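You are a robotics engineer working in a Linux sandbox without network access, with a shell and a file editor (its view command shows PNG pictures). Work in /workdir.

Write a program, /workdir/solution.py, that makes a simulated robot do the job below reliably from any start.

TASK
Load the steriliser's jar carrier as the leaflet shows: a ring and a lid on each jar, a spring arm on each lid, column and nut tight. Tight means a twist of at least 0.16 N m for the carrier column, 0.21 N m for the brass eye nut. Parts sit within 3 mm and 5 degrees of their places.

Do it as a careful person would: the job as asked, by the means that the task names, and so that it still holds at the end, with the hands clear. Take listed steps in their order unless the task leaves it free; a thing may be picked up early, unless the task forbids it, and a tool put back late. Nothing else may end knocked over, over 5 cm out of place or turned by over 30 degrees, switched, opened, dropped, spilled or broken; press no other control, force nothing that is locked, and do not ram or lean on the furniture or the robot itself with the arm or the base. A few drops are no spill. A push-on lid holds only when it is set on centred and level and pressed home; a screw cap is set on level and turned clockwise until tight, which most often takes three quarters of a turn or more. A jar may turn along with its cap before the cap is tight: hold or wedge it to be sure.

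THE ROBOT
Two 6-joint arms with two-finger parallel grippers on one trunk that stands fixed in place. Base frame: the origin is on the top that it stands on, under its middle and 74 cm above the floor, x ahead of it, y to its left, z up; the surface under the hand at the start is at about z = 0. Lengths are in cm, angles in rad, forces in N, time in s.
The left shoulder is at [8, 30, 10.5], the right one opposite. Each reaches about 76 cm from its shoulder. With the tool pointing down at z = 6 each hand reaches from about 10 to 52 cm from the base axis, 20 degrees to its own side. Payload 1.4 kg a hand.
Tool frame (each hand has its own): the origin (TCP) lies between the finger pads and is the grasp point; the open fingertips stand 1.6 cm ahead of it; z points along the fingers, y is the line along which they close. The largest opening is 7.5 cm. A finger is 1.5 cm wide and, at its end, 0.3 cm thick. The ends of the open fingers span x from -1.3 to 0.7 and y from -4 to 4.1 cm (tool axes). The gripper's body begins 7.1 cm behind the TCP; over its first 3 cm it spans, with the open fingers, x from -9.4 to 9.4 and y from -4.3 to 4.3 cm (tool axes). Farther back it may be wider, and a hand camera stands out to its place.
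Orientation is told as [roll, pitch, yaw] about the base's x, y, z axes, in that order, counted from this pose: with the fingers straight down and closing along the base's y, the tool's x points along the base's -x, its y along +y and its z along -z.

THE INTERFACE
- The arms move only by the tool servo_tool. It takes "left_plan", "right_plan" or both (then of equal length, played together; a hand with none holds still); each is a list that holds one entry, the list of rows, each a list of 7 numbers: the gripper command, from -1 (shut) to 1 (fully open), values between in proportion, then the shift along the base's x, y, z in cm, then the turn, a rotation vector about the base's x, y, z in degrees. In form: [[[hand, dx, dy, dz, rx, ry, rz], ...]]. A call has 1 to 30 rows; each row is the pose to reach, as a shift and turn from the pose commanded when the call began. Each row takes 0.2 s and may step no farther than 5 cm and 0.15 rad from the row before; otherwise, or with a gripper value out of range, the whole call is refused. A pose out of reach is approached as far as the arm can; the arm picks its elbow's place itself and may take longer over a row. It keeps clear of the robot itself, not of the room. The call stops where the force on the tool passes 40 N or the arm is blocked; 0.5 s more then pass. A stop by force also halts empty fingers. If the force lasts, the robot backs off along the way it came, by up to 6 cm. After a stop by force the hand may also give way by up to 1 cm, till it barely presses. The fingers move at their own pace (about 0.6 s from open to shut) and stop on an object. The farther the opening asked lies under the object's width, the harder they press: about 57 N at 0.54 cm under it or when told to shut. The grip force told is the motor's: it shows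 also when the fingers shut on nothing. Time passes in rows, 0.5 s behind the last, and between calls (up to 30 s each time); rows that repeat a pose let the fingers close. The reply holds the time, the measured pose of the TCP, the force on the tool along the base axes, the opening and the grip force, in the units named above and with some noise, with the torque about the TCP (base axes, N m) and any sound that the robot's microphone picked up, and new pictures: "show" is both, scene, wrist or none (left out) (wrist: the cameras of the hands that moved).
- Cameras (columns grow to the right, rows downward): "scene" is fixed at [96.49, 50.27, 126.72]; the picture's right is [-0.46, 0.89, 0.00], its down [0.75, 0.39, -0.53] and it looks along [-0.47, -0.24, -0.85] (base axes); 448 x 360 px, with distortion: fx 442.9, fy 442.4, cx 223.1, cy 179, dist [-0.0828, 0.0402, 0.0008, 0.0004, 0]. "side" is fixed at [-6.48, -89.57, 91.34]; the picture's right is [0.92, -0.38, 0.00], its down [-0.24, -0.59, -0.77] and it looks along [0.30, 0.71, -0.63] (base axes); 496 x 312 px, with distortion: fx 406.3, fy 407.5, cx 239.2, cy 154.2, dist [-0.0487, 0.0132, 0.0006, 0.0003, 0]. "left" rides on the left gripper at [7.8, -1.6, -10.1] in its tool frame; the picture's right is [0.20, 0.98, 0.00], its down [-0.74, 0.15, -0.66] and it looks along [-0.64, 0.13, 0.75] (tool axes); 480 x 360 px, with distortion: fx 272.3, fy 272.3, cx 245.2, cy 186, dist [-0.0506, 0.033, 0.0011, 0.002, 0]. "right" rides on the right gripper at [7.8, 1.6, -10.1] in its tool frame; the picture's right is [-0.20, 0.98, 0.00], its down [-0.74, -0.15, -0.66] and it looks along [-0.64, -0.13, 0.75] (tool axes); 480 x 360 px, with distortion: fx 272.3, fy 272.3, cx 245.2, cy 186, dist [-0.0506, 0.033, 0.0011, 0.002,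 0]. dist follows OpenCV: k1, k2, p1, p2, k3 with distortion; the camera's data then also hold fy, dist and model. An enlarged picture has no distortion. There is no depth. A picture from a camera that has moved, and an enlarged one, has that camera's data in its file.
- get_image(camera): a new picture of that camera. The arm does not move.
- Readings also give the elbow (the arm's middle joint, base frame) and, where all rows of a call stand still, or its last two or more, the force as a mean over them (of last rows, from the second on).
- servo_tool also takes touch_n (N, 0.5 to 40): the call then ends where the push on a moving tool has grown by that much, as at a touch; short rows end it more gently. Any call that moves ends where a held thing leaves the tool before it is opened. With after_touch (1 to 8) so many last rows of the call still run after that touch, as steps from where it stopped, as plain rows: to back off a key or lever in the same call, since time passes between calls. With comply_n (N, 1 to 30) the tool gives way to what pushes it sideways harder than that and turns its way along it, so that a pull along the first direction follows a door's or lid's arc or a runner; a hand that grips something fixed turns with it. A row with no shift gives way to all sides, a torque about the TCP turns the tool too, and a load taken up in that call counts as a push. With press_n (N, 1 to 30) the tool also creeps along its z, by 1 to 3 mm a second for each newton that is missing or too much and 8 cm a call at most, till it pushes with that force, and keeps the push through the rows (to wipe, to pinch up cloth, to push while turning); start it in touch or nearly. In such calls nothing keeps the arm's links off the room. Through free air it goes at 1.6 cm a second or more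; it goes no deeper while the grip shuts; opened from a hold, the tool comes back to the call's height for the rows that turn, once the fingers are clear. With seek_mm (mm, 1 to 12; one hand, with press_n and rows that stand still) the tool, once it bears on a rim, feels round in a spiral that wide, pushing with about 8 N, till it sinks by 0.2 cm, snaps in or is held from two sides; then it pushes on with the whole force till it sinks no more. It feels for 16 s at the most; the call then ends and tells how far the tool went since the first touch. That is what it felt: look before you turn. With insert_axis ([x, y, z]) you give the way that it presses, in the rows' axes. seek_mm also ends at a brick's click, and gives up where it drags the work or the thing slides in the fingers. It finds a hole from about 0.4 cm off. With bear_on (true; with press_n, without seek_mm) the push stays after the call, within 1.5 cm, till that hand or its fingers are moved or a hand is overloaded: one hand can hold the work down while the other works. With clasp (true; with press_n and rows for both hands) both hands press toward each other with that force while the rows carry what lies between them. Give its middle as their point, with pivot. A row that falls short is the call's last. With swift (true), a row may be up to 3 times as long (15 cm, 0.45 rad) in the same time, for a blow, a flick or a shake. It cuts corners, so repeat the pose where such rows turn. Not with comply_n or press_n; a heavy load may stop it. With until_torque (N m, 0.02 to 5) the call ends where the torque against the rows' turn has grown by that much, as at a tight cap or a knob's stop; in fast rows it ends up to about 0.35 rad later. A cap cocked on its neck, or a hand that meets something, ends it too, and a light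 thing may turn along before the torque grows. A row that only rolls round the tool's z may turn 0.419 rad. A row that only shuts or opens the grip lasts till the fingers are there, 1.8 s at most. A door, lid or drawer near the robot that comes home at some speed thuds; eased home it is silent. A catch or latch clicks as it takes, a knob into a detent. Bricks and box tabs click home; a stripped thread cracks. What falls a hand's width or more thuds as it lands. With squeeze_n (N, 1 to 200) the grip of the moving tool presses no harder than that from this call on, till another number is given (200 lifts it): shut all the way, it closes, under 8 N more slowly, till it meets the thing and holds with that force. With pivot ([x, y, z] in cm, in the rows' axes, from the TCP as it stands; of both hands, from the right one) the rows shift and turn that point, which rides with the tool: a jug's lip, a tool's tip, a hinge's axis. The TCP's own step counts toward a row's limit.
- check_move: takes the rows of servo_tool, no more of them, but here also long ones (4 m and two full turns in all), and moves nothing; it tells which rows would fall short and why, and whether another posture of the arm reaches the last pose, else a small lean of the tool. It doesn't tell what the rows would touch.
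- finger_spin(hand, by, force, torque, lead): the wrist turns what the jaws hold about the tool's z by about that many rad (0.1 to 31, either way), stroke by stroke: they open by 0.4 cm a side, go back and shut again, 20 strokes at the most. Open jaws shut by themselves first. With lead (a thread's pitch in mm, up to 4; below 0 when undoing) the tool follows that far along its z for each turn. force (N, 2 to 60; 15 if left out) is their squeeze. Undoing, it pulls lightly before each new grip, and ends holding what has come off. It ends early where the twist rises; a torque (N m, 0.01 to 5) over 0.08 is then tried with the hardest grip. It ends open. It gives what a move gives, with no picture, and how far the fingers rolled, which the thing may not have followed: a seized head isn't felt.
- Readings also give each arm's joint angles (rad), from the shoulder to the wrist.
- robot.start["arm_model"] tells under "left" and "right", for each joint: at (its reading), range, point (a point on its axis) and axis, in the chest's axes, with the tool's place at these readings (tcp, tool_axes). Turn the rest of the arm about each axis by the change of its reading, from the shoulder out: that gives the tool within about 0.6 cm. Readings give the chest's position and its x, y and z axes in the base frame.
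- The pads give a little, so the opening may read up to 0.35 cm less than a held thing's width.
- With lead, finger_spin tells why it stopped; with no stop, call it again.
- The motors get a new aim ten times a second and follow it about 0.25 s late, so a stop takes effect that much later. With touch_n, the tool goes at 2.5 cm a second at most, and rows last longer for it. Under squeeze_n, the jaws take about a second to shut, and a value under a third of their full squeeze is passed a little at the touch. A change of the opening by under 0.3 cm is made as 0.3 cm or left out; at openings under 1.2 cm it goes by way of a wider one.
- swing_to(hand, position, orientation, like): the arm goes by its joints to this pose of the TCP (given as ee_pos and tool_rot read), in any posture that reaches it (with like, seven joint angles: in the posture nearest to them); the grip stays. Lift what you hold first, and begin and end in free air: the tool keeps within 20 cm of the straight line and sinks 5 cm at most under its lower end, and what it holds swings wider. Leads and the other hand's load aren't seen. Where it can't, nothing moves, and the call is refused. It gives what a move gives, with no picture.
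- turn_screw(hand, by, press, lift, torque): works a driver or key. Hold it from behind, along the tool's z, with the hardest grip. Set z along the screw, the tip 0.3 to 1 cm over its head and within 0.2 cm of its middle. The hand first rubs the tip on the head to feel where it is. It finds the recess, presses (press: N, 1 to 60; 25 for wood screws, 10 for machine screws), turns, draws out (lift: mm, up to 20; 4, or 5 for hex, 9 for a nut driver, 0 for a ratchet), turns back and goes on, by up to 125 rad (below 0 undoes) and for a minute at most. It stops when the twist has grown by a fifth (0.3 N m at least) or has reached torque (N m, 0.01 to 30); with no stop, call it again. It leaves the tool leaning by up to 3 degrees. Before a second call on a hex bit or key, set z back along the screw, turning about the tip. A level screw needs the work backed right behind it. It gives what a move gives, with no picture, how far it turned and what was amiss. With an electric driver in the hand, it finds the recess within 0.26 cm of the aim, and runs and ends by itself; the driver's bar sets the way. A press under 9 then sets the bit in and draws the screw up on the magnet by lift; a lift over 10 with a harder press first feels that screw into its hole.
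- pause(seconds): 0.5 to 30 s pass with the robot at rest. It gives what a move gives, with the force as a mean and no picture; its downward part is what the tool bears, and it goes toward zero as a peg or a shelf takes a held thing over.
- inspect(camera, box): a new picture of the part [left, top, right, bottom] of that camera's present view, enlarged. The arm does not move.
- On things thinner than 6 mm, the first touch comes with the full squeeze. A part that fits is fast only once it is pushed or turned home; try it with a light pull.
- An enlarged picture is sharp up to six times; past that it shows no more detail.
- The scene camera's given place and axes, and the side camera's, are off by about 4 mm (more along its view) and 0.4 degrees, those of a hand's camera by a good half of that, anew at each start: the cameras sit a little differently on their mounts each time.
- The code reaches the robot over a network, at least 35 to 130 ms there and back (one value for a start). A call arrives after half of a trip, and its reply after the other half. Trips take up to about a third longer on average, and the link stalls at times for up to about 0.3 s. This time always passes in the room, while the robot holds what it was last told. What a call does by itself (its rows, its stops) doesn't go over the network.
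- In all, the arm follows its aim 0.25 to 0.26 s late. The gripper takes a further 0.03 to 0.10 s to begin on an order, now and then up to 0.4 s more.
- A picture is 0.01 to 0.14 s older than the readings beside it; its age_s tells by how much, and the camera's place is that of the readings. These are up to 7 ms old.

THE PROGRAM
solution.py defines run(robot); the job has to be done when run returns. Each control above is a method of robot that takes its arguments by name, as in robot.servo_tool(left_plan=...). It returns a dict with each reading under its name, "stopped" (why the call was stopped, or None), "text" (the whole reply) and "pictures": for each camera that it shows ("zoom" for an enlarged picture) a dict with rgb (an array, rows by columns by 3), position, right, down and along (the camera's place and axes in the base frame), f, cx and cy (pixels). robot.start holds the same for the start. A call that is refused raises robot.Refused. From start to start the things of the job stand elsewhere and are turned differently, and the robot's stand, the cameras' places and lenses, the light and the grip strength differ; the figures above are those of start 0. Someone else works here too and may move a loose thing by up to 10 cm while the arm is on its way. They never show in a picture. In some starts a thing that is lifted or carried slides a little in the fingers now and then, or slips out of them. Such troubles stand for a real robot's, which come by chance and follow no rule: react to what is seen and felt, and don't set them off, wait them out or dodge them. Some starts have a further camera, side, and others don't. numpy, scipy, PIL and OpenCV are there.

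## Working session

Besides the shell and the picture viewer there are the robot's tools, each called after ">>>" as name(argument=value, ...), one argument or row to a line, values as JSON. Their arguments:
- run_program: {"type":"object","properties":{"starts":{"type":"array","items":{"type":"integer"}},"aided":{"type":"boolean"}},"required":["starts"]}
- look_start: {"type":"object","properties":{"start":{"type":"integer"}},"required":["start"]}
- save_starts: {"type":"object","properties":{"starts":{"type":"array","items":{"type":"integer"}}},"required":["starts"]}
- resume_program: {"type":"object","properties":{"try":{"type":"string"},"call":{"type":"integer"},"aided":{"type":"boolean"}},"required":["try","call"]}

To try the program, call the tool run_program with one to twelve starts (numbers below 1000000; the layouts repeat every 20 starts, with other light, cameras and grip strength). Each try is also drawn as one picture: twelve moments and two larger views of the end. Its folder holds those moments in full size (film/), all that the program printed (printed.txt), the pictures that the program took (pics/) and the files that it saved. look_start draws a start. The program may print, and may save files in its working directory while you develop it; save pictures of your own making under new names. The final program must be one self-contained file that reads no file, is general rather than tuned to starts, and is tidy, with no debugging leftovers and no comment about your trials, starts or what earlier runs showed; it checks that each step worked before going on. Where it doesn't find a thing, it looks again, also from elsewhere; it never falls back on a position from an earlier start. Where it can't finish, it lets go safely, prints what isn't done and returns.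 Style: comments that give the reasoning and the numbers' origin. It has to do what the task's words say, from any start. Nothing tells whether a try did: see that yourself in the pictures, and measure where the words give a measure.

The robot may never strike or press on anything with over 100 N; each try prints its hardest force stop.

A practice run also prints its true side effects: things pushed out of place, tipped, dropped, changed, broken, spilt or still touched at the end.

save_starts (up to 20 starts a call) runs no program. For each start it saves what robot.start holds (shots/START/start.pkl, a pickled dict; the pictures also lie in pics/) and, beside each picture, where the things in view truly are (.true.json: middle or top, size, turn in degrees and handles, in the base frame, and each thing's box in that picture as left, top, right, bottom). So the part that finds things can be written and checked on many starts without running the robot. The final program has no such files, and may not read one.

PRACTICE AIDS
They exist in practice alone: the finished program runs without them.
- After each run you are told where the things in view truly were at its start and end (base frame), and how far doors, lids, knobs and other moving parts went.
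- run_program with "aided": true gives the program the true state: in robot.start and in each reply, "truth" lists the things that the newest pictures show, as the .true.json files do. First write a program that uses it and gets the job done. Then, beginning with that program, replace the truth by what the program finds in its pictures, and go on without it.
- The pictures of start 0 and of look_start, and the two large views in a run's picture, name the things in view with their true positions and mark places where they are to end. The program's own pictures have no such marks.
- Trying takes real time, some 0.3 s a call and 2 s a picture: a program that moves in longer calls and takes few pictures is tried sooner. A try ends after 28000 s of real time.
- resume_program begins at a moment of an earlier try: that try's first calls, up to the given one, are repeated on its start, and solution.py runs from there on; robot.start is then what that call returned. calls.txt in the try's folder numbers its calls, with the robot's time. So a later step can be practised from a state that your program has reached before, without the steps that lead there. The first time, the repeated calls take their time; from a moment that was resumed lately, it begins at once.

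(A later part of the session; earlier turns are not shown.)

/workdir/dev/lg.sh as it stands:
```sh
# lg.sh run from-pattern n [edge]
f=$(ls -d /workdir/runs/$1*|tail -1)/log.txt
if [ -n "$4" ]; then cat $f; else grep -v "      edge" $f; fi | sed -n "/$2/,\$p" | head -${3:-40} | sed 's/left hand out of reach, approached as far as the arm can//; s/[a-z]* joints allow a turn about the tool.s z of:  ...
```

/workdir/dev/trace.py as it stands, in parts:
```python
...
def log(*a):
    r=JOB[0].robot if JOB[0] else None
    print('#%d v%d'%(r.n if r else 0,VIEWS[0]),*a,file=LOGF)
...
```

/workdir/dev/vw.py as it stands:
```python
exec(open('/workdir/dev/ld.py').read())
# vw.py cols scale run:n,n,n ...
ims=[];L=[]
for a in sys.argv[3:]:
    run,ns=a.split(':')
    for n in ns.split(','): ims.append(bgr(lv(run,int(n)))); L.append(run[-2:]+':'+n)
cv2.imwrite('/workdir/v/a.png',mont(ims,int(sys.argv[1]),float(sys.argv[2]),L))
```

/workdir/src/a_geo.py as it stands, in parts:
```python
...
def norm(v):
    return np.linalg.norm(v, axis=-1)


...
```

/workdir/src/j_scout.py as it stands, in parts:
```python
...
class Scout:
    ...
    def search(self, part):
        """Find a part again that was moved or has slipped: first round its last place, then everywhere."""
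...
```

```bash
cd /workdir; bash dev/lg.sh 040_start68 "FILL 15" 36 ; echo; bash dev/lg.sh 040_start82 "FILL 1 " 75 | grep -v "call .* text"
```

```text
#785 v213 FILL 15 eye nut t=1456.1
#785 v213 take left eye nut [40.82 -12.72 2.22] lean 45 tool z [-.19 -.72 -.67]
#789 v214 see eye nut True .24 moved [.26 -.26 .31] 12.2deg tilt 83.9 err [-.05 -.22 .33] tt 90
#789 v214 took False w 4.54 None
#789 v214 take left eye nut [41.07 -12.98 2.53] lean 40 tool z [-.27 -.64 -.72]
#792 v215 see eye nut True .25 moved [.13 -.76 -.11] 9.2deg tilt 78.3 err [.08 -.97 .22] tt 90
#792 v215 took False w 4.54 None
#792 v215 take left eye nut [41.2 -13.74 2.42] lean 55 tool z [-.05 -.43 -.9]
#796 v216 see eye nut True .56 moved [-.24 .66 .65] 7.6deg tilt 75.5 err [-.16 -.31 .88] tt 90
#798 v217 see eye nut True .45 moved [-.05 -.07 -.02] 1.0deg tilt 75.3 err [-.21 -.38 .86] tt 90
#804 v217 shut w 2.72 gf 28.1 miss [.02 .03 .29] F [1.2 -1.4 .1] [4.8 -2.9 -.2] dt 2.0
#806 v218 see eye nut held True .51 moved [.44 .04 -.77] 26.7deg tilt 52.3 err [0. -.35 .13] tt 90
#806 v218 took True w 2.72 [-1.29 -.41 1.52]
#806 v218 set down eye nut
#809 v219 see eye nut held True .43 moved [.04 .04 .06] .7deg tilt 12.8 err [-.08 .07 -.07] tt 54
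#816 v220 see eye nut False .04 moved [0. 0. 0.] .0deg tilt .0 err [-1. 2.3 1.1] tt 117
#816 v220 !! set_down Lost the eye nut is not where it was
#816 v220 SEARCH eye nut [44. 29.5 2.2]
#830 v226 confirm eye nut True .23 [45.01 28.15 2.45] moved .1 tilt 4.4 err [.01 .95 1.35] tt 117
#830 v226 take left eye nut [45.01 28.15 2.45] lean 10 tool z [-.01 .25 -.97]
#833 v227 see eye nut True .22 moved [.17 -.18 .35] 8.4deg tilt 8.8 err [.18 .77 1.7] tt 117
#835 v228 see eye nut True .22 moved [-.12 -.04 -.22] 13.8deg tilt 18.3 err [.06 .74 1.48] tt 117
#839 v228 shut w 2.72 gf 28.2 miss [.05 .1 -.05] F [-3.1 1.2 -1.5] [1.3 .2 1.7] dt 2.1
#841 v229 see eye nut held True .24 moved [-.21 .1 -1.63] 6.2deg tilt 15.1 err [-.24 .81 -.07] tt 117
#841 v229 took True w 2.72 [.97 .09 1.33]
#841 v229 put eye nut
#845 v230 plate True [-.02 -.06 .06] -.0deg .72
#846 v231 under [-.02 .01 -.01] .46 
#847 v232 see eye nut held True .27 moved [-.23 .35 .25] 7.9deg tilt 7.9 err [.3 .01 .01] tt 105
#850 v233 plate False [0. 0. 0.] .0deg .29
#851 v234 under [-.05 -.07 -.02] .43 
#852 v235 see eye nut held True .27 moved [-.01 -0. .03] .7deg tilt .8 err [.3 .07 -.01] tt 112
#859 v235 lowered True [-.7 .2 .5] [-.8 .4 .5]
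#863 v236 plate False [0. 0. 0.] .0deg .26
#864 v237 see eye nut False .02 moved [0. 0. 0.] .0deg tilt .0 err [19.27 -4.95 10.61] tt 90
#864 v237 !! check Lost the eye nut is not where it was

#174 v79 FILL 1 column t=314.7
#174 v79 take left column [23.96 38.17 2.17] lean 90 tool z [.14 -.06 -.99]
#178 v80 see column True .70 moved [-0. .01 -.06] .4deg tilt 81.8 err [-.14 .08 -.19] tt 81
#181 v81 see column True .68 moved [.04 -.01 .07] .4deg tilt 81.5 err [-.1 .07 -.12] tt 81
#185 v81 shut w 2.77 gf 34.3 miss [.02 -.02 -.07] F [.7 .3 0.] [0. -.4 -.3] dt 1.8
#187 v82 see column held True .68 moved [-.01 .1 .04] .4deg tilt 81.0 err [-.1 .17 -.03] tt 81
#187 v82 took True w 2.77 [-.05 -.1 -.08]
#187 v82 set down column
#190 v83 see column held True .65 moved [-.04 .1 .03] .3deg tilt 89.4 err [-.32 .08 .03] tt 90
#197 v84 see column True .72 moved [-.02 -.14 -.06] 1.8deg tilt 91.9 err [-.19 .09 .08] tt 92
#197 v84 take left column [11.03 54.82 1.38] lean 50 tool z [.66 .09 -.74]
#200 v85 see column True .56 moved [-.13 -.01 -.06] .9deg tilt 92.8 err [-.32 .09 .01] tt 92
#202 v86 see column True .58 moved [0. .01 .03] .6deg tilt 92.2 err [-.32 .09 .04] tt 92
#206 v86 shut w 2.83 gf 31.2 miss [.02 .05 -.01] F [-.7 -.8 -.1] [-.8 -.4 .2] dt 1.8
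#208 v87 see column held True .60 moved [0. .18 -.03] .9deg tilt 92.4 err [-.27 .13 .06] tt 92
#208 v87 took True w 2.83 [0. .1 .01]
#208 v87 set down column
#211 v88 see column held True .42 moved [.38 .16 -.45] 15.6deg tilt 15.9 err [.1 .15 -.23] tt 1
#218 v89 see column False .06 moved [0. 0. 0.] .0deg tilt .0 err [1.58 .67 0.] tt 0
#218 v89 !! set_down Lost the column is not where it was
#218 v89 SEARCH column [11. 55. 5.3]
#232 v95 confirm column False .09 [23.71 24.62 2.61] moved 6.5 tilt 90.1 err [14.29 -29.7 -2.69] tt 0
#235 v96 confirm column False .23 [-11.86 75.11 2.57] moved .4 tilt 72.0 err [-21.28 20.78 -2.73] tt 0
#237 v97 confirm column False .27 [27.48 67.59 2.14] moved .3 tilt 79.1 err [18.06 13.26 -3.16] tt 0
#239 v98 confirm column False .30 [30.59 18.9 1.78] moved 2.5 tilt 88.1 err [21.17 -35.43 -3.52] tt 0
#241 v99 confirm column False .25 [35.65 71.29 2.63] moved 2.4 tilt 83.6 err [26.22 16.96 -2.67] tt 0
#243 v100 confirm column False .23 [25.77 71.53 1.53] moved .6 tilt 85.9 err [16.35 17.2 -3.77] tt 0
#245 v101 confirm column False .27 [-6.72 78.21 1.4] moved 1.7 tilt 93.5 err [-16.15 23.88 -3.9] tt 0
#245 v101 SURVEY
#290 v122 confirm column False .33 [-6.19 -19.74 2.56] moved 2.5 tilt 88.1 err [-15.61 -74.07 -2.74] tt 0
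#294 v123 confirm column False .19 [25.21 71.06 1.28] moved 1.3 tilt 89.7 err [15.79 16.73 -4.02] tt 0
#296 v124 confirm column False .19 [30.13 65.85 1.5] moved 1.0 tilt 85.9 err [20.71 11.52 -3.8] tt 0
#298 v125 confirm column False .25 [37.82 26.25 2.02] moved 4.5 tilt 89.6 err [28.4 -28.07 -3.28] tt 0
#300 v126 confirm column True .46 [53.34 6.46 1.02] moved 6.0 tilt 92.2 err [43.92 -47.87 -4.28] tt 0
#300 v126 take right column [53.34 6.46 1.02] lean 45 tool z [-.01 .73 -.68]
#305 v127 see column False .13 moved [0. 0. 0.] .0deg tilt 92.2 err [43.92 -47.87 -4.28] tt 0
#305 v127 !! take Lost the column is not where it was
#305 v127 SEARCH column [53.34 6.46 1.02]
#321 v133 confirm column False .30 [52.47 35.1 2.39] moved .4 tilt 85.2 err [43.05 -19.23 -2.91] tt 0
#323 v134 confirm column True .34 [52.77 8.8 1.41] moved .3 tilt 90.9 err [43.35 -45.53 -3.89] tt 0
#323 v134 take left column [52.77 8.8 1.41] lean 55 tool z [-.02 -.59 -.81]
#326 v135 see column False .17 moved [0. 0. 0.] .0deg tilt 90.9 err [43.35 -45.53 -3.89] tt 0
#326 v135 !! take Lost the column is not where it was
#326 v135 SEARCH column [52.77 8.8 1.41]
#340 v141 confirm column False .14 [28.01 15.93 1.67] moved .2 tilt 85.5 err [18.58 -38.4 -3.63] tt 0
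#342 v142 confirm column False .30 [35.06 24.71 1.83] moved 1.3 tilt 92.1 err [25.64 -29.62 -3.47] tt 0
#344 v143 confirm column False .24 [40.17 20.11 2.17] moved 2.5 tilt 80.1 err [30.74 -34.22 -3.13] tt 0
#346 v144 confirm column False .20 [38.62 27.04 2.6] moved 2.1 tilt 93.2 err [29.2 -27.28 -2.7] tt 0
#348 v145 confirm column False .23 [41.56 11.95 1.09] moved 1.1 tilt 92.5 err [32.14 -42.38 -4.21] tt 0
#350 v146 confirm column False .19 [40.37 24.6 2.12] moved .4 tilt 99.0 err [30.94 -29.73 -3.18] tt 0
#352 v147 confirm column False .14 [42.6 14.29 1.36] moved 4.2 tilt 95.6 err [33.17 -40.04 -3.94] tt 0
#354 v148 confirm column False .21 [31.57 10.48 2.2] moved 3.4 tilt 96.1 err [22.15 -43.85 -3.1] tt 0
#356 v149 confirm column False .25 [54. 8.62 1.88] moved 2.9 tilt 103.3 err [44.57 -45.71 -3.42] tt 0
#356 v149 SURVEY
#404 v170 confirm column False .13 [-11.8 80.23 2.75] moved .7 tilt 86.0 err [-21.23 25.9 -2.55] tt 0
#409 v171 confirm column False .28 [-7.09 -16.62 1.15] moved 2.1 tilt 88.5 err [-16.51 -70.94 -4.15] tt 0
#412 v172 confirm column False .08 [60.55 -53.18 1.79] moved 1.5 tilt 88.8 err [51.12 -107.5 -3.51] tt 0
#416 v173 confirm column False .19 [34.65 9.16 1.9] moved .6 tilt 80.7 err [25.23 -45.16 -3.4] tt 0
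#418 v174 confirm column False .26 [55.05 9.28 1.96] moved 2.6 tilt 86.5 err [45.63 -45.05 -3.34] tt 0
#420 v175 confirm column False .24 [25.46 72.65 .98] moved 1.3 tilt 91.2 err [16.04 18.32 -4.32] tt 0
#422 v176 confirm column False .28 [44.49 20.51 1.23] moved 2.1 tilt 92.1 err [35.06 -33.81 -4.07] tt 0
#424 v177 confirm column False .23 [27.7 22.49 1.23] moved 1.4 tilt 90.5 err [18.28 -31.84 -4.07] tt 0
#469 v198 confirm column False .38 [-7.18 -8.61 1.09] moved 5.7 tilt 91.0 err [-16.61 -62.93 -4.21] tt 0
#474 v199 confirm column False .25 [-8.1 76.28 1.31] moved .5 tilt 100.4 err [-17.52 21.95 -3.99] tt 0
#476 v200 confirm column False .18 [25.62 72.08 2.21] moved 1.5 tilt 83.1 err [16.2 17.75 -3.09] tt 0
#478 v201 confirm column False .33 [54.32 12.43 1.64] moved 2.6 tilt 95.7 err [44.89 -41.89 -3.66] tt 0
#480 v202 confirm column False .28 [54.95 7.44 1.8] moved 1.1 tilt 83.7 err [45.53 -46.89 -3.5] tt 0
#482 v203 confirm column False .19 [27.69 14.31 1.18] moved 7.0 tilt 89.6 err [18.27 -40.02 -4.12] tt 0
#484 v204 confirm column False .24 [57.1 38.37 1.4] moved .4 tilt 88.0 err [47.68 -15.96 -3.9] tt 0
#529 v225 confirm column True .45 [-7.29 -17.74 1.07] moved 1.1 tilt 91.9 err [-16.71 -72.06 -4.23] tt 0
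#529 v225 take right column [-7.29 -17.74 1.07] lean 55 tool z [.02 .6 -.8]
#533 v226 see column False .09 moved [0. 0. 0.] .0deg tilt 91.9 err [-16.71 -72.06 -4.23] tt 0
#533 v226 !! take Lost the column is not where it was
#533 v226 SEARCH column [-7.29 -17.74 1.07]
#548 v232 confirm column False .40 [-7. -8.23 1.45] moved .1 tilt 86.1 err [-16.42 -62.56 -3.85] tt 0
```

```bash
cd /workdir; python3 dev/vw.py 4 0.55 040_start68:214,215,216,218,219,227 040_start66:200,201 040_start82:87,88 040_start76:230,232
```

```text
(no output)
```

View /workdir/v/a.png

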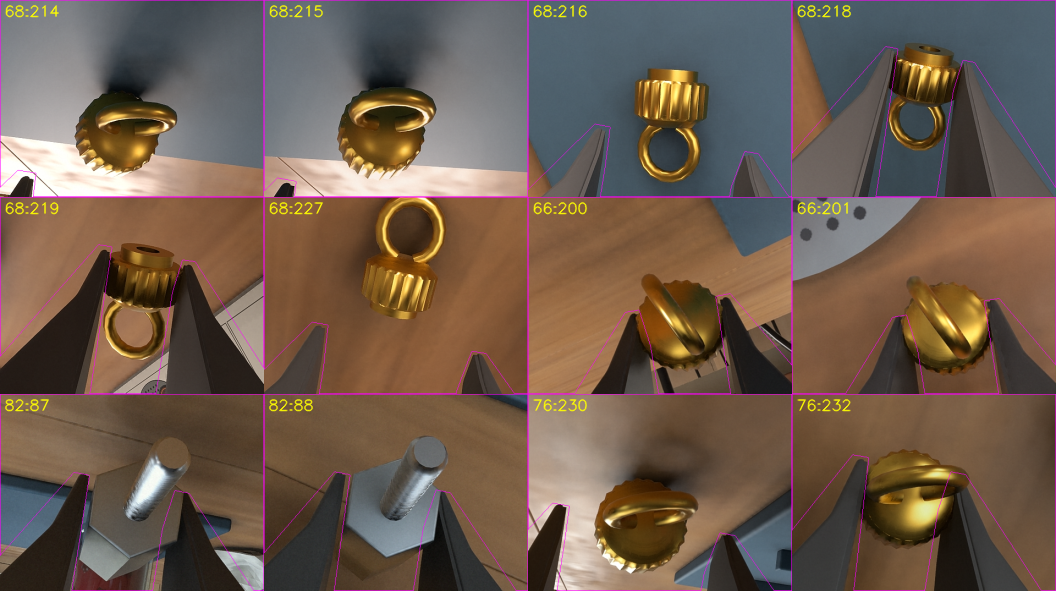

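```bash
cd /workdir; cat > dev/q10.py <<'EOF'
import re,glob,collections,numpy as np,sys
N=collections.Counter()
for f in sorted(sum((glob.glob('/workdir/runs/%s*/log.txt'%r) for r in sys.argv[1:]),[])):
    for l in open(f):
        m=re.search(r'v(\d+) +see ([a-z ]+?) +(held)? ?(True|False) ([\d.]+) moved \[([^\]]*)\] ([\d.]+)deg tilt ([\d.]+) err \[([^\]]*)\] true tilt (\d+)',l)
        if m and m.group(3):
            mv=np.array(m.group(6).split(),float); e=np.array(m.group(9).split(),float); a=float(m.group(7)); t,tt=float(m.group(8)),float(m.group(10)); N[m.group(2)]+=1
            if np.linalg.norm(mv)>0.45 or a>6 or abs(t-tt)>6: print(f.split('/')[-2][-2:],'v'+m.group(1),m.group(2),m.group(5),'mv',mv.round(1),a,'err',e.round(1),'tilt',t,tt)
print(N)
EOF
python3 dev/q10.py 034 035 037 040 | sed 's/  */ /g; s/\[ /[/g; s/ \]/]/g'
```

```text
34 v69 column 0.58 mv [-0.3 0.2 -0.2] 15.2 err [-0.5 0.5 -0.2] tilt 15.4 1.0
35 v187 ring 0.80 mv [-0.2 0. -0.] 2.8 err [-0.1 0.2 0.] tilt 10.1 171.0
35 v189 ring 0.79 mv [-0. -0. 0.] 0.4 err [-0.1 -0. -0.2] tilt 15.3 164.0
38 v118 jar 0.46 mv [-0.2 0.8 0.8] 4.8 err [0. -0.1 -0.1] tilt 4.9 9.0
39 v141 ring 0.72 mv [0. 0. 0.] 9.9 err [-0.3 -0.4 -0.1] tilt 9.4 11.0
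39 v208 eye nut 0.35 mv [0.1 -0.2 -0.2] 18.2 err [0.2 -0.2 -0.] tilt 13.7 11.0
40 v163 ring 0.83 mv [0. 0.1 -0.] 0.7 err [0.1 -0. -0.1] tilt 1.6 179.0
40 v166 ring 0.82 mv [0. -0. -0.] 0.5 err [-0. -0.1 -0.] tilt 14.5 165.0
41 v182 lid 0.39 mv [-0.2 -0.1 -0.8] 2.5 err [0.1 0.1 -0.] tilt 2.4 3.0
41 v199 eye nut 0.40 mv [-0.2 0.1 -0.] 0.3 err [-0.2 -0.2 -0.4] tilt 78.4 90.0
41 v200 eye nut 0.37 mv [-0. 0.1 0.] 1.2 err [0.2 0.5 -0.2] tilt 13.7 24.0
45 v202 eye nut 0.54 mv [0.1 0.2 -0.2] 2.4 err [0. -0.1 0.8] tilt 78.4 90.0
45 v203 eye nut 0.44 mv [0. -0.1 -0.] 1.6 err [-0.5 0.1 0.1] tilt 13.5 24.0
51 v65 column 0.57 mv [0. 0. -2.] 2.1 err [-0.3 0.2 0.2] tilt 1.2 2.0
51 v200 eye nut 0.43 mv [0.1 0.1 0.6] 2.2 err [0.5 0.1 0.7] tilt 95.8 89.0
51 v201 eye nut 0.48 mv [0. -0.1 -0.1] 1.0 err [-0.3 -0.3 0.] tilt 13.7 6.0
62 v218 eye nut 0.28 mv [-0.1 -0. -0.1] 5.6 err [0.3 -0.4 0.3] tilt 78.4 89.0
62 v219 eye nut 0.31 mv [0.2 -0.1 0.] 10.1 err [-0.2 -0. -0.1] tilt 18.9 25.0
63 v76 column 0.62 mv [-0.1 -0.1 -0.1] 6.7 err [-0.1 0.2 0.1] tilt 86.7 87.0
63 v101 jar 0.43 mv [-0.2 -0.2 -0.5] 1.7 err [0.1 -0. -0.2] tilt 1.5 2.0
63 v164 ring 0.77 mv [-0.3 0.4 -0.2] 1.9 err [-0. -0.2 0.2] tilt 0.6 2.0
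63 v197 lid 0.41 mv [-0.3 0. 0.2] 7.0 err [0.2 -0.1 -0.2] tilt 1.4 0.0
66 v60 column 0.72 mv [0.4 0.3 -0.1] 3.0 err [0.1 0.1 -0.2] tilt 91.3 90.0
66 v131 ring 0.84 mv [0. 0.2 0.4] 18.2 err [0.1 -0.1 0.2] tilt 17.4 18.0
66 v201 eye nut 0.32 mv [-0. -0.1 0.7] 2.2 err [-0.3 -0.2 0.5] tilt 10.6 12.0
67 v194 eye nut 0.38 mv [0. -0.2 0.2] 7.4 err [-0.1 -0.4 0.1] tilt 80.3 90.0
67 v195 eye nut 0.32 mv [-0. -0.1 -0.] 3.4 err [-0.4 0.1 -0.2] tilt 15.6 22.0
68 v67 column 0.13 mv [0. 0. 0.] 0.0 err [0. -0. 2.1] tilt 2.8 14.0
68 v69 column 0.11 mv [0. 0. 0.] 0.0 err [0.1 -0.2 2.] tilt 2.8 13.0
68 v74 column 0.49 mv [0.1 0. -0.8] 18.6 err [0.6 0.3 0.8] tilt 22.9 23.0
68 v128 jar 0.38 mv [0.1 0.1 -0.8] 1.3 err [0. -0. -0.2] tilt 1.6 2.0
68 v137 jar 0.47 mv [0.1 -0.1 -0.7] 1.3 err [0. -0.1 -0.1] tilt 1.7 1.0
68 v218 eye nut 0.51 mv [0.4 0. -0.8] 26.7 err [0. -0.4 0.1] tilt 52.3 90.0
68 v219 eye nut 0.43 mv [0. 0. 0.1] 0.7 err [-0.1 0.1 -0.1] tilt 12.8 54.0
68 v229 eye nut 0.24 mv [-0.2 0.1 -1.6] 6.2 err [-0.2 0.8 -0.1] tilt 15.1 117.0
68 v232 eye nut 0.27 mv [-0.2 0.4 0.2] 7.9 err [0.3 0. 0.] tilt 7.9 105.0
68 v235 eye nut 0.27 mv [-0. -0. 0.] 0.7 err [0.3 0.1 -0.] tilt 0.8 112.0
73 v65 column 0.53 mv [0.1 -0. -2.2] 1.9 err [0.3 0.3 0.2] tilt 1.1 0.0
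73 v81 column 0.54 mv [-0.1 -0.1 -1.3] 1.3 err [0. 0.3 0.2] tilt 0.8 1.0
73 v160 ring 0.76 mv [-0.4 0.2 -0.] 4.2 err [-0.2 -0.2 0.2] tilt 6.8 6.0
74 v175 lid 0.32 mv [0.1 0.1 0.] 2.7 err [0.5 -0.2 -0.6] tilt 9.1 1.0
74 v178 lid 0.34 mv [0. -0. 0.] 0.5 err [0.6 -0.2 -0.5] tilt 0.0 9.0
75 v159 lid 0.39 mv [0.5 0.1 -0.3] 9.0 err [0. 0. -0.1] tilt 0.7 0.0
75 v173 lid 0.25 mv [-0.2 -0.3 -0.1] 25.1 err [0.1 -0. -0.1] tilt 26.7 48.0
75 v176 lid 0.48 mv [0. 0. -0.1] 26.8 err [0.1 0. -0.1] tilt 26.8 27.0
75 v218 eye nut 0.32 mv [-0.1 -0.5 -0.2] 1.8 err [0.1 0. -0.] tilt 92.1 90.0
76 v179 lid 0.40 mv [-0.1 0.1 -0.5] 0.7 err [0. 0. 0.1] tilt 0.7 1.0
76 v231 eye nut 0.29 mv [-0. -0.1 -0.] 7.1 err [-0.1 -0.4 0.2] tilt 79.7 90.0
76 v232 eye nut 0.31 mv [-0.1 0.1 0.] 0.4 err [0.1 0.1 -0.2] tilt 12.0 23.0
77 v226 eye nut 0.41 mv [0.3 0. 0.] 8.2 err [0.2 -0. 0.1] tilt 81.7 91.0
77 v227 eye nut 0.27 mv [0. 0.1 0.] 0.2 err [-0.3 -0.3 -0.1] tilt 12.4 22.0
82 v88 column 0.42 mv [0.4 0.2 -0.4] 15.6 err [0.1 0.2 -0.2] tilt 15.9 1.0
83 v208 eye nut 0.36 mv [-0.3 -0.5 0.5] 3.0 err [-0.4 -0.5 0.6] tilt 88.7 90.0
Counter({'lid': 265, 'jar': 246, 'ring': 229, 'column': 150, 'eye nut': 133, 'spring': 55})
```

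```bash
cd /workdir; ls; wc -l src/*.py; ls dev; ls tries 2>/dev/null | tail -5
```

```text
bak
dev
pics
runs
shots
solution.py
src
start0
v
   177 src/a_geo.py
   332 src/b_arm.py
    94 src/c_plate.py
    36 src/d_calibrate.py
   340 src/e_parts.py
   133 src/f_fit.py
   141 src/g_room.py
   117 src/i_find.py
   261 src/j_scout.py
   457 src/k_job.py
    16 src/l_run.py
  2104 total
a10.py
a11.py
a2.py
a3.py
a4.py
a5.py
a6.py
a7.py
a8.py
a9.py
b1.py
b10.py
b2.py
b3.py
b4.py
b5.py
b6.py
b7.py
b8.py
b9.py
c1.py
c10.py
c2.py
c3.py
c4.py
c5.py
c6.py
c7.py
c8.py
c9.py
cal7.pkl
cam.py
dims.py
dims2.py
dots.py
e1.py
e10.py
e11.py
e12.py
e13.py
e14.py
e15.py
e16.py
e17.py
e18.py
e19.py
e2.py
e20.py
e21.py
e22.py
e23.py
e3.py
e4.py
e5.py
e6.py
e7.py
e8.py
e9.py
fake.py
fit_Column.pkl
fit_Jar.pkl
fit_Lid.pkl
fit_Nut.pkl
fit_Ring.pkl
fit_Spring.pkl
fk.sh
guard.pkl
hook.py
jl.py
jlog.py
kin.py
lay.py
ld.py
lg.sh
m1.py
m2.py
m3.py
m4.py
mk.sh
mont.py
q1.py
q10.py
q2.py
q3.py
q4.py
q5.py
q6.py
q7.py
q8.py
q9.py
recal.py
res.py
st.py
sub.py
trace.py
vw.py
x1.py
x2.py
x3.py
xlib.py
```

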